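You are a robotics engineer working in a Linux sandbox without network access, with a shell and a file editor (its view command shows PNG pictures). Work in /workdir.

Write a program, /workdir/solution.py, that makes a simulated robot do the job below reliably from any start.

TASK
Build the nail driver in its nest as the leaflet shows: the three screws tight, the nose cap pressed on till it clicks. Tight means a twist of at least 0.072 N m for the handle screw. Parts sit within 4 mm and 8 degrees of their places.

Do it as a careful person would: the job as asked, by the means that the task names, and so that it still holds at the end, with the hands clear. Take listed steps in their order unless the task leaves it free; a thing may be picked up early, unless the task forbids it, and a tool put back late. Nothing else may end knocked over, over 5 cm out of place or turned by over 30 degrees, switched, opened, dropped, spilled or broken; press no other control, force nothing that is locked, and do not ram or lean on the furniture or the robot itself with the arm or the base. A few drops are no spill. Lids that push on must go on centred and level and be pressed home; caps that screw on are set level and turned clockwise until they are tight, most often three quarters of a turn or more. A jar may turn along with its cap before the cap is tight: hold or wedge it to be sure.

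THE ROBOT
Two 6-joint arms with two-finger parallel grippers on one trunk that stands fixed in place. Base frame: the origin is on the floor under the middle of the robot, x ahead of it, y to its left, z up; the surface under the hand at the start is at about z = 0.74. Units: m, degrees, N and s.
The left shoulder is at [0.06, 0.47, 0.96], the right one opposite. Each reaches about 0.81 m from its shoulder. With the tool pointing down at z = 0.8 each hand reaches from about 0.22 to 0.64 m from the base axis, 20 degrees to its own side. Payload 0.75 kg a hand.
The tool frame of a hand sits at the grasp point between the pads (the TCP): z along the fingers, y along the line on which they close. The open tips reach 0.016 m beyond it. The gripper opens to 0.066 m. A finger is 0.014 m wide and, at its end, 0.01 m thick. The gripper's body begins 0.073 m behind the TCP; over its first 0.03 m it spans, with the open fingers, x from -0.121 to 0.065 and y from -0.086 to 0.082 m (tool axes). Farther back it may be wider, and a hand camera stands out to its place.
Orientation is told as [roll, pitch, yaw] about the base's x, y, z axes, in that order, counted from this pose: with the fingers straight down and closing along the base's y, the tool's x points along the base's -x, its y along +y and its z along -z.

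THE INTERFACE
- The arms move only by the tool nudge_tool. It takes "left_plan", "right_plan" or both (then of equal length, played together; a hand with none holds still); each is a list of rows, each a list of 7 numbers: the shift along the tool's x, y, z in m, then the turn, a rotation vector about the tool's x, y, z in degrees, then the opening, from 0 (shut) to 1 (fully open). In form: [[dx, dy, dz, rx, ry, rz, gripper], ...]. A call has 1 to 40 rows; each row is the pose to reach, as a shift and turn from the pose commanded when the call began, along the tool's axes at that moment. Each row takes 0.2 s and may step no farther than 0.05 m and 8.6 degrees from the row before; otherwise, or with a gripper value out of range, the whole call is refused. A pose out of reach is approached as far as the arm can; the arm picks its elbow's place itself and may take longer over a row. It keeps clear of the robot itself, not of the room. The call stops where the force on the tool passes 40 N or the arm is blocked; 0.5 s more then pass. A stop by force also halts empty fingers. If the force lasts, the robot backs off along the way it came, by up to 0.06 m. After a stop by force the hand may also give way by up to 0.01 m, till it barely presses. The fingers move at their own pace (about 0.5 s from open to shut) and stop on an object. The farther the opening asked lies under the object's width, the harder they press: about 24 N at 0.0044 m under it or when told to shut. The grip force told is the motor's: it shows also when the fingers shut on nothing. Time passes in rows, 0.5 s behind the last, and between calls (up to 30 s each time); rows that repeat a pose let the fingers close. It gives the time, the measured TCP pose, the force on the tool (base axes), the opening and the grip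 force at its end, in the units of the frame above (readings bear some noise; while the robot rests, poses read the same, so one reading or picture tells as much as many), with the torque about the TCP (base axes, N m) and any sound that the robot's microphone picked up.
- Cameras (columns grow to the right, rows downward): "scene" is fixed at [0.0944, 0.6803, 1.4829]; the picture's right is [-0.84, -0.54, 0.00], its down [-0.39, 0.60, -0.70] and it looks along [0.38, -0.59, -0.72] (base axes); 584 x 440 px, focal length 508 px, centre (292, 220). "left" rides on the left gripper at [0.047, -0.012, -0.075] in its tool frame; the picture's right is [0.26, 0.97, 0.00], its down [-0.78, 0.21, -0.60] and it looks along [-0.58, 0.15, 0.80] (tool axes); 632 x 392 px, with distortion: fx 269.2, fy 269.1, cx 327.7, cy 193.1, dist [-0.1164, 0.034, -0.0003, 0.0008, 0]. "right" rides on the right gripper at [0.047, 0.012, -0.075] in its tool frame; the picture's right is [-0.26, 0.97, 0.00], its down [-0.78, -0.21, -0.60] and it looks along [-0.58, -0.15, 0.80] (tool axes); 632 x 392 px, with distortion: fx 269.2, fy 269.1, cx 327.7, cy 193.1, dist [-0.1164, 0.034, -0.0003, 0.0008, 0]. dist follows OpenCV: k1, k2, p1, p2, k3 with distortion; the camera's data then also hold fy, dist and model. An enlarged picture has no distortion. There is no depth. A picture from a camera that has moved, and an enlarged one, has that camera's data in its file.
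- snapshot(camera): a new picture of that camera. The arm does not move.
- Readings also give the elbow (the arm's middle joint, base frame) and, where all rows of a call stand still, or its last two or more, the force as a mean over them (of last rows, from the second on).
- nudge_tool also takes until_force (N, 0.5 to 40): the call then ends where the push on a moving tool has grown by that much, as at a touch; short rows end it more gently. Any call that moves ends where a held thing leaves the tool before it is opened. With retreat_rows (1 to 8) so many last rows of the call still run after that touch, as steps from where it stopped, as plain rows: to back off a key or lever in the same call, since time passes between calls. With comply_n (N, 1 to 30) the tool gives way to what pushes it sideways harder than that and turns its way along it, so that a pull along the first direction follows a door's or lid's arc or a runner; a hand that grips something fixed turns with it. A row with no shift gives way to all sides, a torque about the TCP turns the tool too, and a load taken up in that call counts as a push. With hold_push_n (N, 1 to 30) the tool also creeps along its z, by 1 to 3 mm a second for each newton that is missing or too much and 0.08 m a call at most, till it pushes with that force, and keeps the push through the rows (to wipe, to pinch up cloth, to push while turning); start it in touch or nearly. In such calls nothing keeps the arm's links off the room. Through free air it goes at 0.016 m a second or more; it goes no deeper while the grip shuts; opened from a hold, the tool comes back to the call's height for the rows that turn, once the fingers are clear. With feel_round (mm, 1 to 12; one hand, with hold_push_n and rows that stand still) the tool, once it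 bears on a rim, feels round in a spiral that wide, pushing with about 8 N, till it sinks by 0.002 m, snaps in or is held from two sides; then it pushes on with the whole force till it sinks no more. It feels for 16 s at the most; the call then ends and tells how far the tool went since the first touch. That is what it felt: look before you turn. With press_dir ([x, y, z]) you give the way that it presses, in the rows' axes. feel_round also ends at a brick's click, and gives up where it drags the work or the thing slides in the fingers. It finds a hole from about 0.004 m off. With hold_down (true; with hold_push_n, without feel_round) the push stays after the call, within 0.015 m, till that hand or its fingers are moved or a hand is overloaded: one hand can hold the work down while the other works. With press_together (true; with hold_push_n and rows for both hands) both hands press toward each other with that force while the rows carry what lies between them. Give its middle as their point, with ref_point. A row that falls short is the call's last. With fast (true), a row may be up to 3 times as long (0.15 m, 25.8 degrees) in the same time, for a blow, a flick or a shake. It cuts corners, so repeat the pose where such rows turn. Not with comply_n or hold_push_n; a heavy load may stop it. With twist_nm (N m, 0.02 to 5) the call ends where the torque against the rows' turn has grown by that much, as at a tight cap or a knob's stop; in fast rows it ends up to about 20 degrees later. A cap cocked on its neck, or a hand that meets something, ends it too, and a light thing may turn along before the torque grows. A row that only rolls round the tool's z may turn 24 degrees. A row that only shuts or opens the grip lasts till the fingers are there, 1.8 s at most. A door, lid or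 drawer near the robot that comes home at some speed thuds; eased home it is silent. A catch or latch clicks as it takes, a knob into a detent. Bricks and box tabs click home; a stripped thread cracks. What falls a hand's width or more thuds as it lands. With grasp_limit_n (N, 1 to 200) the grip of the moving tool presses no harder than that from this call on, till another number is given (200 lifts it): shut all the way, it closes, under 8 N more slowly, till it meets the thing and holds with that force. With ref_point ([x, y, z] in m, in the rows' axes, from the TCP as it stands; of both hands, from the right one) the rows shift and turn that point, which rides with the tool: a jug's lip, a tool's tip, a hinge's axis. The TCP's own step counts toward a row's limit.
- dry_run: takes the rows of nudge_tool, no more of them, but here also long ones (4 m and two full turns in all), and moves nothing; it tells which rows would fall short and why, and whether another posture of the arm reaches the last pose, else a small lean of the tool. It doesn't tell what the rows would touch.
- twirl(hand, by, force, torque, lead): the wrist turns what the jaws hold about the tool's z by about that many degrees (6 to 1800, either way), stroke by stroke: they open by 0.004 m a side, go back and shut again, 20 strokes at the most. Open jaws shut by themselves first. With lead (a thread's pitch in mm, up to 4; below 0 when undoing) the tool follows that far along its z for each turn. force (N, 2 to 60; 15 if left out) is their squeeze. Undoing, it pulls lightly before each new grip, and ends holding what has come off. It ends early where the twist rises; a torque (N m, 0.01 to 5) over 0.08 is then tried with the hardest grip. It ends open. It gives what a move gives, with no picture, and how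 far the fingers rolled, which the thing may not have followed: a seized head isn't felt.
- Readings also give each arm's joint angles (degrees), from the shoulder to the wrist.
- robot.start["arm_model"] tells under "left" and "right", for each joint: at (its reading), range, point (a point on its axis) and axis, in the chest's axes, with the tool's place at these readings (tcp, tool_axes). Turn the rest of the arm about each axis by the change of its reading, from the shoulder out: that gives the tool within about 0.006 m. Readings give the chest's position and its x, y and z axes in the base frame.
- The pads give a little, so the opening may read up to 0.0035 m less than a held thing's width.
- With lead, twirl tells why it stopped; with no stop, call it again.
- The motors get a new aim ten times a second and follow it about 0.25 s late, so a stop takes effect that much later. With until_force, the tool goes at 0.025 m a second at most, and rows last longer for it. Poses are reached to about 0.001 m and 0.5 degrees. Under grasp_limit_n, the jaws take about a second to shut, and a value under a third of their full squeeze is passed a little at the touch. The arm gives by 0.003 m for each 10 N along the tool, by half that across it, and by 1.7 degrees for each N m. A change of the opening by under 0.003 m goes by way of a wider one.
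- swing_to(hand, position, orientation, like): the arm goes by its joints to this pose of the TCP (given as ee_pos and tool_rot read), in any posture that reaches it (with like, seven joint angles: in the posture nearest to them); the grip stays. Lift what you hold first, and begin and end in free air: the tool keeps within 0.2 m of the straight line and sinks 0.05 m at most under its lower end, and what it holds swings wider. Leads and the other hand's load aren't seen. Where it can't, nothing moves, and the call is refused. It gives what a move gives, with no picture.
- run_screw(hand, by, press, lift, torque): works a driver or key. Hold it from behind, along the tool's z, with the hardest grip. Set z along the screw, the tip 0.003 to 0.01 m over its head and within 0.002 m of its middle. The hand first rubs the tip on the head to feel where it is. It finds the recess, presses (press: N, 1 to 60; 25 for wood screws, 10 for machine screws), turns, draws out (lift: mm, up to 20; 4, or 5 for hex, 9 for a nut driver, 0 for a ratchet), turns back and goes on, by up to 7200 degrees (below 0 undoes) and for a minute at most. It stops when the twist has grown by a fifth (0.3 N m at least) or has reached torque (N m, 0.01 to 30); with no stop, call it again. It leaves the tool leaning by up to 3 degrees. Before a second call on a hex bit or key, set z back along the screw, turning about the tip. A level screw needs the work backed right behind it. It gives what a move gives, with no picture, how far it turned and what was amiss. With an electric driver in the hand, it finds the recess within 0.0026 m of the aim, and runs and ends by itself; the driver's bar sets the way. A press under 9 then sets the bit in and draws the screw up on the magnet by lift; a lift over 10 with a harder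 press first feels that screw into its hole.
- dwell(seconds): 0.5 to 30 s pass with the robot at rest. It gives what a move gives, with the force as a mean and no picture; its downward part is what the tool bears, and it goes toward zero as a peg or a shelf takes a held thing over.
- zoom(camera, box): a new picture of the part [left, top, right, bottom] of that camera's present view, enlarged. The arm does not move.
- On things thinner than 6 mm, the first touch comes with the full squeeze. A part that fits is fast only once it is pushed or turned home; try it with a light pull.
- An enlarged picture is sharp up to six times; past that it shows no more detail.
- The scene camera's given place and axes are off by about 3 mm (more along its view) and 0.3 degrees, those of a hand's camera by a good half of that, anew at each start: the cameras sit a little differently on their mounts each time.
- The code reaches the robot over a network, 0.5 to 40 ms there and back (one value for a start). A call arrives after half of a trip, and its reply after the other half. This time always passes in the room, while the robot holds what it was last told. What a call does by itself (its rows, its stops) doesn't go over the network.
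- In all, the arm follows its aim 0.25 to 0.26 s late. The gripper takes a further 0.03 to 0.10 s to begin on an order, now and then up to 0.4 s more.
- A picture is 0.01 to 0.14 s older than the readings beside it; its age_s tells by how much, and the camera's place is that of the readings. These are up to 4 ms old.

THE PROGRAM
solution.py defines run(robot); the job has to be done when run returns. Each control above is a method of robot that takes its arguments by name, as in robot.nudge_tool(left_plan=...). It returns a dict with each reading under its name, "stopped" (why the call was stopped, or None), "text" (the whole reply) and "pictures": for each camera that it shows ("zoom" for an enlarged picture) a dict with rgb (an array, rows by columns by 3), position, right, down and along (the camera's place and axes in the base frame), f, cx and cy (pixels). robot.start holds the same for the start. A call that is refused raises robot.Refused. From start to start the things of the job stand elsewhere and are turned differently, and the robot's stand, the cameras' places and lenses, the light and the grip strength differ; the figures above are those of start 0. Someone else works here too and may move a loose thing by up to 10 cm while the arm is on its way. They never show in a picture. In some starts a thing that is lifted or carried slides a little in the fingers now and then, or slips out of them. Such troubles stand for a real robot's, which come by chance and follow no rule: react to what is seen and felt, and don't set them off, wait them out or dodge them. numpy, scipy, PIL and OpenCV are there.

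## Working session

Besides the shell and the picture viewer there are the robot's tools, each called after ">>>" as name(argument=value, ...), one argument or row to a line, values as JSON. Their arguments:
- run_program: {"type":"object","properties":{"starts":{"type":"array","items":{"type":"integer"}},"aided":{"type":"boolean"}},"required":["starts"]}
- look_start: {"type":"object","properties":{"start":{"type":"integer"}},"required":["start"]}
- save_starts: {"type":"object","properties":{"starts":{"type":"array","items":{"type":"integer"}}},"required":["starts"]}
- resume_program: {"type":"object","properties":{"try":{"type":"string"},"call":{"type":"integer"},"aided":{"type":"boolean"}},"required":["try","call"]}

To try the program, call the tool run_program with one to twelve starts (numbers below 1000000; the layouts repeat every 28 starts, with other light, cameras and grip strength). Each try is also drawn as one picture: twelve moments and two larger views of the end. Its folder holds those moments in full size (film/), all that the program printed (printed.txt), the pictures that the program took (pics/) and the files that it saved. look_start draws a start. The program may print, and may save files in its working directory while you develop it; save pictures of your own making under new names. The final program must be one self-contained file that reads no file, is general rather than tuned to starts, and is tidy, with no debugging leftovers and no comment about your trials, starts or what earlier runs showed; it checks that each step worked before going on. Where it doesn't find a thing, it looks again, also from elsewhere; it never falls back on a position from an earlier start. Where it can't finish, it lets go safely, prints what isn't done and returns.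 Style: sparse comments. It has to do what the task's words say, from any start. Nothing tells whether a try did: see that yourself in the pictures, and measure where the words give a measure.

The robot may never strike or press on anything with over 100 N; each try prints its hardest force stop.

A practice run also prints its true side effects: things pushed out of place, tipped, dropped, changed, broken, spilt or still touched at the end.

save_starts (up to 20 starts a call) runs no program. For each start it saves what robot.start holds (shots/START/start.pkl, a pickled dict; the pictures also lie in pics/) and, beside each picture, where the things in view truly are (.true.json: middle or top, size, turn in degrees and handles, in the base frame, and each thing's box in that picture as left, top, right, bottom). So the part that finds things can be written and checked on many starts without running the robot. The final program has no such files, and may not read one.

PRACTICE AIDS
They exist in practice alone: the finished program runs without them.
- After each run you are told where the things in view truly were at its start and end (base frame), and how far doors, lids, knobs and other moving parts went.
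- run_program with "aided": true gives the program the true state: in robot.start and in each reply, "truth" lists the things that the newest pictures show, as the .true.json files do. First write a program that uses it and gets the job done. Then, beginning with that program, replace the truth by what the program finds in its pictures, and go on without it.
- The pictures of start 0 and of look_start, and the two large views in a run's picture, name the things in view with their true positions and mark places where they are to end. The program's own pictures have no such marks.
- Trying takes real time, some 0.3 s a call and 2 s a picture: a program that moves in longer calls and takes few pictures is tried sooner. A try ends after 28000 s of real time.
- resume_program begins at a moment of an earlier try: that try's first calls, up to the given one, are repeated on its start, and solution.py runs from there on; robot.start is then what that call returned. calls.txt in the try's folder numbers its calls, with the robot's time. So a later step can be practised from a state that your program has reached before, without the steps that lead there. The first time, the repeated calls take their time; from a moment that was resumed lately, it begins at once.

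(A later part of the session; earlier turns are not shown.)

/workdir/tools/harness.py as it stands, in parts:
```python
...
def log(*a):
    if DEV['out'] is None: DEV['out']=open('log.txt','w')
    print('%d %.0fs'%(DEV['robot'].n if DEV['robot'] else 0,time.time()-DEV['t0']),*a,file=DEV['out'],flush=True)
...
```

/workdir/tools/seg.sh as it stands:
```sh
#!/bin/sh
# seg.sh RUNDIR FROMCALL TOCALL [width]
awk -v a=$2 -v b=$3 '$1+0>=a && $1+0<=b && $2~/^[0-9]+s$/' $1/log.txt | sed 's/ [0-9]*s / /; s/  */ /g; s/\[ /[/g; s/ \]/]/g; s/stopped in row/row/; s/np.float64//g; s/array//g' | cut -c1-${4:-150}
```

```bash
cd /workdir; for d in runs/038_*; do echo $d $(ls $d | wc -l) $(grep -h "CHECKPOINT" $d/log.txt | tail -1); done; head -1 runs/038_start118/log.txt; cat > tools/sum.py <<'EOF'
import sys,re,glob,os
for d in sys.argv[1:]:
    out=[];steps=0;arr=''
    if not os.path.exists(d+'/log.txt'): print(d,'no log');continue
    for l in open(d+'/log.txt'):
        w=l.split()
        if len(w)<3 or not w[0].isdigit():
            if re.match(r'\w*(Error|Failed|Refused|Lost|Blocked)|\S*\.(Failed|Refused|Blocked|Lost|\w*Error)',l): out.append('!!'+l.strip()[:70])
            continue
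        k=w[2];r=' '.join(w[3:])
        if k=='step': steps+=1
        elif k=='arrived': arr='' if w[3] in('True','None') else ' notarr'
        elif k=='STOP': out.append('slip' if 'left the tool' in l else 'F40' if 'force' in l[:150] else 'stop')
        elif k=='TRUTH' and not r.startswith('['):
            m=re.match(r'(.*?) (True|False|None|np.\S+) \[(.*?)\] (.*)',r)
            if m: out.append('%s@%s(%d%s%s %s)'%(m[1].replace(' spring','S').replace(' half',''),w[0],steps,arr,'' if m[2]=='True' else ' there'+m[2],re.sub(r' y\S+','',m[4]).replace(' ','').replace('t',' t').replace('T-','').replace('T','').replace('.0','')));steps=0;arr=''
        elif k=='ASIDE': out.append('aside:'+r.split(' (')[0].rsplit(' ',1)[0].replace(' spring','S'))
        elif k=='LOST': out.append('LOST@%s:'%w[0]+r.split(' Lost')[0].split(' [')[0].replace(' spring','S'))
        elif k in('BLOCKED','REFUSED','ABORT','SLIDE'): out.append(k.lower())
        elif k=='FOUND' and r!='[]': out.append('missing'+r)
        elif k=='peck': out.append('p')
        elif k=='tip': out.append('P')
        elif k=='put': out.append('back')
        elif k=='snap': out.append('snap')
        elif k=='UNDONE': out.append('END@%s %s %s'%(w[0],w[1],'OK' if r=='[]' else 'undone'))
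    c=[]
    for o in out:
        if c and c[-1][0]==o: c[-1][1]+=1
        else: c.append([o,1])
    print(d.split('start')[1]+':',' '.join(o+('*%d'%n if n>1 else '') for o,n in c))
EOF
python3 tools/sum.py runs/038_*
```

```text
runs/038_start118 443 640 2802s CHECKPOINT end cpu 239 {'swing_to': 4, 'nudge_tool': 1274, 'zoom': 551}
runs/038_start120 442 586 2827s CHECKPOINT end cpu 185 {'swing_to': 11, 'nudge_tool': 1150, 'zoom': 645}
runs/038_start124 4
runs/038_start126 256 406 2104s CHECKPOINT end cpu 196 {'swing_to': 3, 'nudge_tool': 815, 'zoom': 349}
runs/038_start129 252 411 2115s CHECKPOINT end cpu 240 {'swing_to': 1, 'nudge_tool': 883, 'zoom': 305}
runs/038_start130 10
runs/038_start132 412 742 3061s CHECKPOINT end cpu 325 {'swing_to': 66, 'nudge_tool': 1339, 'zoom': 576}
runs/038_start134 320 471 2310s CHECKPOINT end cpu 163 {'swing_to': 21, 'nudge_tool': 976, 'zoom': 436}
runs/038_start135 323 425 2145s CHECKPOINT end cpu 189 {'swing_to': 1, 'nudge_tool': 815, 'zoom': 396}
runs/038_start136 277 341 1788s CHECKPOINT cap cpu 147 {'swing_to': 1, 'nudge_tool': 632, 'zoom': 322}
runs/038_start137 325 454 2226s CHECKPOINT end cpu 194 {'swing_to': 1, 'nudge_tool': 914, 'zoom': 409}
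runs/038_start139 277 402 2057s CHECKPOINT end cpu 195 {'swing_to': 2, 'nudge_tool': 777, 'zoom': 337}
0 1s MODE /workdir/runs/038_start118 118 False False 1 1
118: aside:screw*3 slip LOST@191:pegged half pegged@241(3 [-1,1,0] t0) tube@291(2 [-1,0,0] t90) buffer@323(3 [-1,1,-1] t90) ram@377(4 [1,0,0] t90) slide ram@393(0 [8,0,0] t90) ramS@424(1 [6,1,-1] t90) slide F40 ram@441(0 [2,0,0] t90) buttonS@477(1 [1,1,-1] t90) LOST@489:button LOST@506:button button@565(6 [-1,1,0] t0) drilled@639(7 [0,0,1] t0) END@640 2802s undone
120: aside:screw*2 pegged@170(1 [4,-3,0] t0) tube@202(1 [-1,1,0] t90) drilled@235(1 [0,0,1] t0) screw@267(2 [0,1,4] t0) p*5 P back*2 stop snap stop snap stop snap stop snap stop snap stop snap stop snap stop snap stop*2 refused stop refused stop refused stop refused stop refused stop refused stop refused stop refused stop refused stop refused stop refused stop refused stop refused stop refused stop refused stop refused stop refused stop refused stop*2 refused stop refused stop snap stop snap stop snap stop snap stop snap stop snap stop snap stop snap stop refused stop refused stop refused stop refused stop refused stop refused stop refused stop refused stop refused stop refused stop refused stop refused stop refused stop refused stop refused stop refused stop refused stop refused stop refused stop refused stop refused stop refused stop refused stop refused stop refused stop refused stop refused stop snap stop snap stop snap stop snap stop snap stop snap stop snap stop snap stop refused stop refused !!<run_path>.Failed: the cap would not click on stop refused stop*2 refused stop refused blocked stop refused stop refused blocked stop refused stop refused blocked stop refused stop refused blocked stop refused !!<run_path>.Blocked: the right arm is blocked END@586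 2827s undone
124: 
126: aside:screw*2 pegged@176(1 [0,1,0] t0) tube@206(1 [0,-1,0] t90) drilled@240(1 [0,1,1] t0) screw@276(2 [0,1,4] t0) p P back*2 snap*7 F40 LOST@375:cap aside:cap inf !!<run_path>.Failed: the cap is out of reach END@406 2104s undone
129: aside:screw*3 pegged@216(1 [-4,1,0] t0) tube@246(1 [0,2,0] t90) buffer@293(3 [-1,0,-1] t90) ram@328(1 [2,0,0] t90) slide ram@343(0 [8,0,0] t90) ramS@371(1 thereFalse [5,1,-11] t93) ramS@410(2 thereFalse [5,1,-14] t90) aside:ramS inf !!<run_path>.Failed: the ram spring is out of reach END@411 2115s undone
130: 
132: aside:screw F40 pegged@170(3 [-2,5,0] t0) tube@216(1 [-1,0,0] t90) buffer@255(3 [-1,-1,-1] t90) ram@284(1 [2,0,0] t90) slide ram@298(0 [9,1,0] t89) ramS@324(1 [3,1,-1] t90) slide ram@339(0 thereFalse [7,1,0] t89) LOST@351:ram ram@354(0 thereFalse [8,0,0] t89) LOST@365:ram ram@369(0 thereFalse [8,0,0] t89) stop*21 refused stop refused stop refused stop refused stop*5 ram@486(2 thereFalse [19,1,-1] t98) slip LOST@499:ram ram@509(0 thereNone [15,0,0] t90) !!<run_path>.Lost: <<run_path>.Part object at 0x7f7d2130cc30> !!<run_path>.Failed: the ram was not found END@742 3061s undone
134: aside:screw pegged@154(2 [0,-2,0] t0) tube@195(2 [0,1,0] t90) drilled@238(2 [1,0,1] t0) screw@269(2 [0,0,4] t0) p P back*2 F40 snap*4 F40 snap stop snap*4 F40 snap stop snap*5 F40 snap !!<run_path>.Failed: the cap would not click on END@471 2310s undone
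135: aside:screw pegged@147(1 [-2,5,0] t0) tube@175(1 [-1,1,0] t90) buffer@205(3 [-1,1,-1] t90) ram@233(1 [1,1,0] t90) slide ram@248(0 [6,1,0] t90) ramS@273(1 [3,0,0] t90) slide ram@286(0 [-1,1,0] t90) buttonS@323(1 [2,1,-1] t90) button@372(3 [-1,0,0] t1) drilled@423(5 [0,0,1] t0) END@425 2145s undone
136: aside:screw pegged@162(1 [2,1,0] t0) tube@187(1 [-1,1,0] t90) drilled@219(2 [0,0,1] t0) screw@266(2 [0,1,4] t0) p*2 P back*2 F40*7 abort
137: aside:screw pegged@147(1 [3,-4,0] t0) tube@183(1 [0,-1,0] t90) buffer@215(3 [-1,1,-1] t90) ram@241(1 [2,1,0] t90) slide ram@255(0 [6,0,0] t90) ramS@279(1 [2,0,-1] t90) slide ram@293(0 [0,1,0] t90) buttonS@339(1 [2,-1,-1] t90) button@374(3 [0,0,0] t2) aside:drilled half drilled@453(6 [0,0,1] t0) END@454 2226s undone
139: pegged@127(1 [2,-5,0] t0) slip LOST@138:tube tube@142(0 [0,1,0] t90) buffer@178(3 [-1,0,1] t73) ram@208(1 [2,0,0] t90) slide ram@222(0 [5,1,0] t90) ramS@254(1 [4,1,-1] t90) slide ram@270(0 [0,1,0] t90) slide ram@284(0 [1,1,0] t90) buttonS@311(1 [2,0,-1] t90) button@354(3 [-1,0,0] t0) drilled@401(2 [-1,0,1] t0) END@402 2057s undone
```

```bash
cd /workdir; tools/seg.sh runs/038_start126 277 406 230 | cut -c1-230; echo; tools/seg.sh runs/038_start134 335 400 260
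```

```text
278 sight driver 0.92 [-1.27 0.26 0.72 0.33 0.01 0.59]
283 pick miss [0.3 -0.13 -0.62] width 41.8
285 lifted [0.91] [0.73 0.2 0.3 -0.54 -0.39 -0.12]
288 rise left 0.59 [-0.11 -0.44 3.99] T[0, 1, 4] t0 y35.0
300 align [-0.86 -0.17 0.24] [0.89 0.88] [0.02 -0.04 -0.02 0.15 -0.04 0.03]
301 aim left [0.17 -0.86 12.26] B[0. -1.] z12 sz4 ax[0.0, 0.01] turn -0 yaw 35
303 peck [-0.2 -0.78 -0.85] B[0. 0.] z7 sz4 ax[-0.01, 0.0] turn -39 yaw -4
305 press 7 [-0.56 -0.08] [0.39 -0.05 1.31] B[0. 0.] z5 sz4 ax[0.0, 0.0] turn -738 yaw 21 ([], [5.6, 4.0, -7.8]) [0.3, -0.01, -0.03]
307 press 7 [0.62 0.08] [0.89 0.53 3.64] B[0. 0.] z3 sz2 ax[-0.01, 0.01] turn -1495 yaw -13 ([], [-1.4, 1.3, -8.2]) [0.44, -0.33, -0.16]
309 press 7 [-0.3 0.5] [0.45 0.44 4.47] B[0. 0.] z2 sz0 ax[0.0, 0.0] turn -2082 yaw 122 ([], [0.6, -0.4, -9.0]) [0.36, -0.21, -0.04]
311 press 9 [0.04 -0.98] [-0.3 -0.69 5.54] B[0. -1.] z1 sz-0 ax[-0.01, 0.01] turn -2569 yaw -44 ([], [2.6, 3.7, -8.9]) [0.54, -0.28, -0.16]
313 press 10 [-0.49 1.05] [-0.43 0.45 6.13] B[0. 0.] z2 sz-0 ax[0.0, 0.0] turn -3106 yaw -48 ([], [2.0, -0.1, -5.4]) [0.29, -0.05, 0.38]
315 press 11 [-0.71 -1.84] [-0.63 -0.78 7.56] B[0. 0.] z1 sz-0 ax[0.0, 0.02] turn -3571 yaw -51 ([], [3.9, 2.3, -3.6]) [-0.16, -0.06, 0.01]
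319 tip [-0.55 0.38 1.76] [0.9 0.82] [1.49 0.13 -1.21 -0.28 -0.51 0.74]
321 rise left 0.75 [-0.05 0.08 -0.77] T[-1, 1, -1] t0 y-52.0
331 put back [-0.09 -0.38 9.1] [0.92] [0.02 -0.06 0.06 0.2 -0.09 -0.04] B[89. -329.] z17 sz-0 ax[0.0, 0.0] turn -3598 yaw -52
333 put back [-0.45 -0.74 -1.03] B[90. -329.] z-33 sz-0 ax[0.0, 0.0] turn -3598 yaw -52
335 CHECKPOINT cap cpu 141 {'swing_to': 1, 'nudge_tool': 628, 'zoom': 280}
335 PLAN cap ('right', 0.0, 6, 0.0, ([0., 0., -1.]), ([0., 0., -1.]))
339 sight cap 0.51 [-1.69 0.68 -0.64 -0.02 0.04 -0.09]
344 pick miss [-0.49 0.54 -0.47] width 21.3
346 lifted [0.63] [-1.44 -0.05 1.24 0.41 13.1 1.35]
350 over left [0.63 0.66] [2.33 -0.06 0.05 -0.29 -13.4 -1.34]
356 align [0.31 -0.17 -0.24] [0.65 0.74] [0.09 0.06 -0.31 0.06 0.01 0.17]
359 step 0 [-2.02 -0.1 -0.03] high 1.8 2.2 [0.62 0.77] [0. -0.02 0.12 -0.06 0.21 0.15] T[13, 2, 1] t90 y-5.0
361 snap 4 None ([], [5.2, 4.1, -3.2]) T[10, -1, 1] t89 y-6.0 T[0, 0, 0] t0 y-90.0 T[-1, 0, 0] t89 y-3.0 [266.27 -1.31 18.12]
363 snap 8 None ([], [9.3, 7.1, -4.4]) T[4, 0, 2] t90 y-2.0 T[0, 0, 0] t0 y-90.0 T[0, 0, 0] t89 y-4.0 [260.52 -1.31 17.8]
365 snap 12 None ([], [0.1, 1.4, -4.8]) T[-2, -1, 2] t90 y-3.0 T[0, 0, 0] t0 y-90.0 T[-1, -1, 1] t89 y-5.0 [255.18 -1.57 18.25]
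367 snap 16 None (['heard: snap'], [10.3, 5.5, -4.0]) T[-3, 0, 2] t89 y-13.0 T[0, 0, 0] t0 y-90.0 T[0, 0, 0] t89 y-3.0 [252.87 0.14 17.95]
369 snap 20 None ([], [12.9, 7.3, -4.0]) T[-4, 0, 1] t89 y-6.0 T[0, 0, 0] t0 y-90.0 T[-1, 0, 0] t89 y-2.0 [250.66 -0.86 17.59]
371 snap 24 None ([], [1.6, 1.8, -4.5]) T[-3, 2, 3] t88 y-6.0 T[0, 0, 0] t0 y-90.0 T[0, 1, 1] t88 y-3.0 [245.14 0.73 20.27]
373 snap 28 None ([], [9.2, 8.3, -2.9]) T[-3, 2, 3] t88 y-5.0 T[0, 0, 0] t0 y-90.0 T[-1, 1, 1] t88 y-3.0 [236.16 1.32 21.12]
374 STOP row 8 (right hand): the force on the tool passed its limit at 40 N (the readings are from after the stop); the commanded pose is now the measured one 0.435 (['stops so far: 1, the hardest at 40 N', 'stopped in row 8 (righ
375 LOST cap Lost(<<run_path>.Part object at 0x7ff37f7ef1d0>) [([0.413, -0.241, 0.766], 88, -5.0)]
375 FIND cap [414.26 -209.03 785.96]
383 inspect cap [414.26 -209.03 785.96] 3 0.34 False
399 inspect cap [410. -254. 751.] 3 0.36 False
405 inspect cap [424. -160. 756.1] 3 0.58 1.0
405 PLAN cap None
405 ASIDE cap inf None
405 Traceback (most recent call last):
406 UNDONE ['the screw is not in its place', 'the screw is not in its place', 'the cap is not in its place']
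406 CHECKPOINT end cpu 196 {'swing_to': 3, 'nudge_tool': 815, 'zoom': 349}
406 FINAL pegged half T[0, 0, 0] t0 y-90.0
406 FINAL tube T[-1, 1, 0] t90 y0.0
406 FINAL buffer T[255, 106, -4] t90 y6.0
406 FINAL ram T[56, 92, -6] t90 y6.0
406 FINAL ram spring T[176, 100, -6] t90 y6.0
406 FINAL button spring T[305, 150, -11] t90 y6.0
406 FINAL button T[-293, 64, -16] t0 y95.0
406 FINAL drilled half T[-1, 0, 0] t0 y-90.0
406 FINAL screw T[0, 0, -1] t0 y-51.0
406 FINAL screw T[59, 25, -10] t0 y44.0
406 FINAL screw T[75, -62, -10] t0 y44.0
406 FINAL cap T[-4, 1, 0] t90 y0.0

340 put back [-0.36 -0.49 7.71] [0.88] [0.01 -0.06 -0.1 0.2 0.03 0.02] B[135. -136.] z16 sz-16 ax[0.0, 0.0] turn -2912 yaw 42
342 put back [-1.16 -0. -2.27] B[136. -136.] z-34 sz-16 ax[0.0, 0.0] turn -2912 yaw 42
344 CHECKPOINT cap cpu 141 {'swing_to': 1, 'nudge_tool': 623, 'zoom': 311}
344 PLAN cap ('right', 0.04, 6, 0.0, ([0. , -0.09, -1.]), ([0., 0., -1.]))
348 sight cap 0.73 [-0.37 0.56 -0.16 -0.14 -0.14 -0.2]
358 pick miss [-0.36 -0.67 -1.05] width 21.1
360 lifted [0.66] [-0.94 0.21 -1.08 0.17 2.11 -0.35]
371 align [0.17 3.62 2.27] [0.7 0.5] [0.04 0.05 -0.15 -0.03 0.53 -0.18]
378 align [-0.35 0.35 -1.45] [0.58 0.64] [-0.1 -0.01 0.11 -0.03 -0.93 0.07]
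379 STOP row 3 (right hand): the force on the tool passed its limit at 40 N (the readings are from after the stop); the commanded pose is now the measured one 0.493 (['the right tool went since the first touch: [-0.0011, 0.0094, -0.0028]', 'stops so far: 1, th
380 feel row 3 (right hand): the force on the tool passed its limit at 40 N (the readings are from after the stop); the commanded pose is now the measured one (['the right tool went since the first touch: [-0.0011, 0.0094, -0.0028]', 'stops so far: 1, the hard
383 snap 4 None (['stops so far: 1, the hardest at 40 N'], [8.3, 4.8, 1.9]) T[11, 4, 5] t66 y-123.0 T[0, 0, 0] t0 y-90.0 T[-1, 2, 0] t91 y178.0 [265.86 2.58 22.87]
385 snap 8 None (['stops so far: 1, the hardest at 40 N'], [11.0, 7.6, 2.2]) T[11, 5, 3] t66 y-124.0 T[0, 0, 0] t0 y-90.0 T[-1, 2, -1] t92 y175.0 [266.09 3.78 21.93]
387 snap 12 None (['stops so far: 1, the hardest at 40 N'], [0.2, -2.3, 0.8]) T[11, 4, 3] t66 y-124.0 T[0, 0, 0] t0 y-90.0 T[-1, 2, -1] t92 y175.0 [266.19 2.67 21.11]
389 snap 16 None (['stops so far: 1, the hardest at 40 N'], [10.8, 7.7, -1.6]) T[11, 4, 3] t67 y-125.0 T[0, 0, 0] t0 y-90.0 T[-1, 2, -1] t92 y175.0 [265.74 3.16 21.01]
390 STOP row 8 (right hand): the force on the tool passed its limit at 40 N (the readings are from after the stop); the commanded pose is now the measured one 0.495 (['stops so far: 2, the hardest at 40 N', 'stopped in row 8 (right hand): the force on the tool
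391 snap 20 row 8 (right hand): the force on the tool passed its limit at 40 N (the readings are from after the stop); the commanded pose is now the measured one (['stops so far: 2, the hardest at 40 N', 'stopped in row 8 (right hand): the force on the tool pa
399 align [1.35 -1.88 0.29] [0.71 0.27] [0.07 0. -0.2 -0.03 0.6 -0.15]
```

```bash
cd /workdir; for s in 120 134 136; do echo == $s; grep -E "^[0-9]+ [0-9]+s (peck|press|tip|rise|aim|put)" runs/038_start$s/log.txt | sed 's/ [0-9]*s / /; s/  */ /g; s/\[ /[/g; s/ \]/]/g; s/(\[\], //' | cut -c1-150 | tail -n +2; done; tools/seg.sh runs/038_start136 341 420 200
```

```text
== 120
266 rise right 0.98 [-0.15 -0.17 6.16] T[0, 1, 4] t0 y166.0
277 rise left 0.60 [-0.19 -0.3 3.57] T[0, 1, 4] t0 y166.0
295 aim left [-0.61 0.44 11.62] B[-1. 0.] z12 sz4 ax[0.01, -0.01] turn -0 yaw 166
297 peck [-0.67 -2.08 -3.18] B[1. 1.] z8 sz4 ax[0.01, -0.01] turn -0 yaw 166
299 rise left 0.58 [-0.15 -0.19 3.45] T[0, 0, 4] t0 y166.0
321 aim left [-0.57 -0.62 12.64] B[1. -1.] z13 sz4 ax[0.01, 0.0] turn -0 yaw 166
323 peck [0.15 -1.12 -2.33] B[0. 0.] z7 sz4 ax[0.01, -0.01] turn -0 yaw 167
325 rise left 0.63 [0.06 0.02 2.94] T[0, 1, 4] t0 y167.0
335 aim left [0.75 -0.01 11.73] B[1. 0.] z12 sz4 ax[0.01, 0.0] turn -1 yaw 167
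337 peck [-0.13 -1.45 -2.38] B[0. 0.] z7 sz4 ax[0.01, -0.01] turn -54 yaw 115
339 rise left 0.61 [0.05 0.06 2.97] T[0, 1, 4] t0 y115.0
356 aim left [0.43 -0.3 11.33] B[0. -1.] z11 sz4 ax[0.01, 0.0] turn -54 yaw 115
358 peck [-0.6 -1.69 -2.01] B[0. 0.] z7 sz4 ax[0.01, -0.01] turn -54 yaw 115
360 rise left 0.66 [-0.16 0.12 3.35] T[0, 0, 4] t0 y115.0
373 aim left [-0.48 -0.52 11.63] B[0. -1.] z12 sz4 ax[0.01, 0.0] turn -54 yaw 115
375 peck [-0.03 -1.02 -1.91] B[0. 0.] z7 sz4 ax[0.01, -0.01] turn -54 yaw 115
377 press 7 [-0.46 0.33] [-0.04 0.05 2.25] B[0. 0.] z5 sz4 ax[0.01, -0.01] turn -528 yaw 9 [7.2, 3.9, -6.2]) [0.17, 0.11, 0.16]
379 press 7 [-0.29 -0.52] [0.01 -0.9 4.36] B[0. 0.] z3 sz2 ax[0.01, 0.0] turn -1446 yaw 173 [4.0, 4.4, -5.3]) [0.06, -0.08, -0.27]
381 press 7 [1.11 0.54] [0.37 0.44 5.7] B[0. 0.] z1 sz0 ax[0.0, -0.01] turn -1981 yaw 1 [-0.5, -1.2, -6.0]) [0.31, 0.14, 0.26]
383 press 9 [-1.82 -1.] [-0.64 -1.81 6.63] B[0. 0.] z1 sz-0 ax[0.02, 0.0] turn -2537 yaw 79 [11.4, 6.2, -1.5]) [-0.13, 0.34, 0.51]
385 press 10 [1.54 0.7] [0.47 0.9 5.48] B[0. 0.] z3 sz-0 ax[0.0, -0.01] turn -2810 yaw 71 [-8.7, -5.9, -3.4]) [-0.17, -0.23, -0.34]
387 press 11 [-1.82 -0.48] [-0.47 -1.19 8.24] B[0. 0.] z1 sz-0 ax[0.02, 0.0] turn -3276 yaw 68 [12.8, 6.6, -3.6]) [-0.07, 0.27, 0.5]
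391 tip [-0.68 -0.23 2.07] [0.91 0.84] [1.19 -0.25 -0.9 0.93 -0.9 -0.17]
393 rise left 0.57 [-0.21 -0.32 -1.62] T[0, 0, -1] t0 y68.0
400 put back [-0.15 -0.58 9.86] [0.9] [0.04 0.02 -0.07 -0.03 -0.03 -0.08] B[59. -324.] z15 sz-0 ax[0.0, 0.0] turn -3299 yaw 68
402 put back [-1.69 -1.11 -1.82] B[60. -323.] z-34 sz-0 ax[0.0, 0.0] turn -3299 yaw 68
== 134
268 rise left 0.80 [-0.31 0.45 4.15] T[0, 0, 4] t0 y-105.0
287 rise left 0.75 [-0.18 0.35 4.16] T[0, 0, 4] t0 y-105.0
310 aim left [-0.83 0.38 13.88] B[-1. -1.] z14 sz4 ax[0.01, 0.0] turn -0 yaw -105
312 peck [-0.03 -0.67 -0.77] B[0. 0.] z7 sz4 ax[0.0, -0.01] turn -0 yaw -105
314 press 7 [-0.78 0.45] [0.11 0.82 2.73] B[0. 0.] z5 sz4 ax[0.01, 0.0] turn -550 yaw 80 [-0.7, -0.6, -7.3]) [0.4, -0.14, -0.03]
316 press 7 [1.24 -0.18] [0.82 0.25 3.36] B[1. 0.] z5 sz2 ax[0.01, 0.0] turn -1124 yaw -133 [-11.2, -9.5, -6.6]) [0.38, -0.31, -0.34]
318 press 7 [-1.63 -0.21] [-0.5 -0.06 5.6] B[-1. -1.] z2 sz0 ax[0.02, 0.0] turn -1907 yaw 164 [-2.3, -1.6, -7.5]) [0.54, -0.07, 0.08]
320 press 9 [1.36 -0.13] [-0.21 0.26 4.31] B[0. 0.] z2 sz0 ax[0.01, 0.0] turn -2210 yaw -134 [-8.0, -7.3, -5.1]) [0.12, -0.42, -0.29]
322 press 10 [-2.62 -0.94] [-1.34 -1.13 6.38] B[0. 0.] z1 sz-0 ax[0.02, 0.0] turn -2613 yaw -178 [17.5, 15.8, -3.6]) [-0.19, 0.32, 0.38]
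324 press 11 [0.94 1.9] [-1. 2.74 4.06] B[0. 0.] z4 sz2 ax[0.01, -0.01] turn -2898 yaw 171 [-14.4, -15.0, -3.8]) [0.08, -0.31, -0.26]
328 tip [0.06 -0.41 6.24] [0.92 0.91] [0.54 0.1 -0.24 -0.17 0.61 0.59]
330 rise left 0.57 [-0.01 0.21 0.11] T[0, 1, -1] t0 y171.0
340 put back [-0.36 -0.49 7.71] [0.88] [0.01 -0.06 -0.1 0.2 0.03 0.02] B[135. -136.] z16 sz-16 ax[0.0, 0.0] turn -2912 yaw 42
342 put back [-1.16 -0. -2.27] B[136. -136.] z-34 sz-16 ax[0.0, 0.0] turn -2912 yaw 42
== 136
265 rise left 0.74 [0.42 0.88 2.75] T[0, 1, 4] t0 y-118.0
278 rise left 0.67 [0.18 -0.04 4.45] T[0, 1, 4] t0 y-118.0
292 aim left [0.81 0.09 12.68] B[0. 0.] z12 sz4 ax[-0.01, 0.0] turn -0 yaw -118
294 peck [-1.36 -2.27 -2.21] B[1. 2.] z8 sz4 ax[-0.01, -0.01] turn -0 yaw -118
296 rise left 0.62 [0. 0.07 4.71] T[0, 1, 4] t0 y-118.0
308 aim left [0.04 -0.8 12.51] B[0. 0.] z12 sz4 ax[0.0, 0.0] turn 0 yaw -118
310 peck [0.36 -1.46 -1.16] B[0. 0.] z7 sz4 ax[-0.01, 0.0] turn 0 yaw -118
312 press 7 [-0.37 -0.66] [-0.13 -1.18 1.66] B[0. 0.] z5 sz4 ax[0.0, 0.0] turn -690 yaw -81 [-0.1, 1.7, -7.3]) [0.29, -0.31, -0.33]
314 press 7 [0.52 0.36] [0.43 0.22 2.7] B[0. 0.] z4 sz2 ax[-0.01, 0.0] turn -1098 yaw -122 [5.9, 4.6, -2.6]) [-0.05, 0.1, 0.41]
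316 press 7 [0.11 -0.2] [0. -0.55 3.54] B[0. 0.] z3 sz2 ax[0.0, 0.0] turn -1697 yaw 17 [0.9, 0.0, -4.8]) [0.09, 0.05, 0.25]
318 press 7 [-0.25 -0.66] [-0.31 -1.09 4.56] B[0. -1.] z2 sz-0 ax[0.0, 0.01] turn -2400 yaw 166 [-1.2, -0.4, -6.1]) [0.31, -0.1, -0.1]
320 press 9 [0.81 0.91] [-0.04 0.45 4.79] B[0. 0.] z2 sz-0 ax[-0.01, -0.01] turn -2754 yaw 162 [4.0, 2.8, -3.3]) [-0.1, 0.06, 0.32]
322 press 10 [-0.19 -1.12] [-0.15 -1.52 6.51] B[0. 0.] z1 sz-0 ax[0.0, 0.01] turn -3181 yaw 156 [5.0, 4.5, -5.8]) [0.16, 0.07, 0.11]
324 press 11 [0.9 1.52] [-0.23 1.6 5.93] B[0. 1.] z2 sz-0 ax[-0.01, -0.01] turn -3458 yaw 147 [-4.2, -5.1, -3.5]) [-0.09, -0.23, -0.17]
328 tip [-0.86 -0.14 1.9] [0.91 0.82] [1.48 -0.09 -1.14 0.51 0.23 -0.12]
330 rise left 0.56 [0.14 0.27 -0.4] T[1, 1, -1] t0 y147.0
337 put back [-0.41 -0.7 7.67] [0.89] [-0.06 -0.03 0.02 -0.05 0. 0.02] B[131. -4.] z18 sz-16 ax[0.0, 0.0] turn -3499 yaw 141
339 put back [-0.45 -1.01 -1.09] B[131. -4.] z-33 sz-16 ax[-0.01, 0.0] turn -3500 yaw 141
341 CHECKPOINT cap cpu 147 {'swing_to': 1, 'nudge_tool': 632, 'zoom': 322}
341 PLAN cap ('right', 0.0, 6, 0.0, ([0., 0., -1.]), ([0., 0., -1.]))
344 sight cap 0.53 [-0.75 -0.11 -0.96 0.05 0.05 -0.14]
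354 pick miss [0.24 -0.06 -1.49] width 21.1
356 lifted [0.6] [-0.71 0.44 -0.41 0.17 -8.24 0.8]
360 over left [0.65 0.72] [-0.11 -0.72 1.32 -0.08 9.54 -0.35]
366 align [-0.53 0.41 1.82] [0.6 0.32] [-0.35 0.05 0.27 0.01 -4.64 0.17]
373 align [0.26 -3.35 1.04] [0.6 0.26] [0.18 -0.02 -0.32 -0.01 -3.4 0.02]
380 align [-0.97 2.96 -0.18] [0.5 0.19] [-0.06 0.02 -0.25 -0.01 -1.81 0.12]
383 align [-0.97 -0.15 -0.] [0.51 0.31] [-0.24 0.03 0.66 0.04 0.14 -0.18]
386 align [-0.05 -3.26 -0.23] [0.5 0.32] [-0.19 0.04 0.07 -0.01 -3.8 0.09]
389 step 0 [-8.05 0.3 6.93] high 7.5 8.6 [0.44 0.58] [-0.8 -0.15 3.22 -0.1 2.03 2.38] T[20, 1, 1] t100 y57.0
392 step 1.5 [-9.11 -2.68 5.63] high 6.4 11.2 [0.57 0.36] [-1.26 0.09 0.95 -0.22 -9.65 0.69] T[18, 3, 4] t87 y-9.0
395 step 2.5 [-11.93 -0.49 8.94] high 6.0 15.7 [0.51 0.4] [0.18 -1.6 0.38 1.66 -19.03 -1.42] T[19, 2, 3] t93 y16.0
396 STOP row 5 (right hand): the force on the tool passed its limit at 48 N (the readings are from after the stop); the commanded pose is now the measured one 0.341 (['stops so far: 1, the hardest at 
398 step 3.5 [-9.14 7.6 3.59] high 5.3 11.9 [0.69 0.32] [-1.7 0.36 4.4 0.1 -4.83 -0.48] T[20, -4, 9] t84 y-20.0
401 STOP row 5 (right hand): the force on the tool passed its limit at 58 N (the readings are from after the stop); the commanded pose is now the measured one 0.330 (['stops so far: 2, the hardest at 
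403 STOP row 4 (right hand): the force on the tool passed its limit at 46 N (the readings are from after the stop); the commanded pose is now the measured one 0.327 (['stops so far: 3, the hardest at 
405 STOP row 4 (right hand): the force on the tool passed its limit at 55 N (the readings are from after the stop); the commanded pose is now the measured one 0.325 (['stops so far: 4, the hardest at 
407 STOP row 4 (right hand): the force on the tool passed its limit at 46 N (the readings are from after the stop); the commanded pose is now the measured one 0.324 (['stops so far: 5, the hardest at 
409 STOP row 4 (right hand): the force on the tool passed its limit at 52 N (the readings are from after the stop); the commanded pose is now the measured one 0.323 (['the right forearm leant on somet
412 align [-14.4 -10.16 -31.8] [0.64 0.52] [-1.44 0.57 -2.08 -1.03 13.44 0.7]
413 STOP row 6 (right hand): the force on the tool passed its limit at 40 N (the readings are from after the stop); the commanded pose is now the measured one 0.334 (['stops so far: 7, the hardest at 
416 ABORT
```

```bash
cd /workdir; ls; wc -l src/*.py
```

```text
__pycache__
pics
runs
shots
solution.py
src
start0
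tools
    89 src/a_geom.py
   165 src/b_shape.py
   155 src/c_view.py
   249 src/d_arm.py
   160 src/e_parts.py
   308 src/f_bench.py
   200 src/g_survey.py
   129 src/h_search.py
    60 src/i_plan.py
   239 src/j_hands.py
    79 src/k_driver.py
    25 src/kin0.py
   267 src/m_job.py
  2125 total
```

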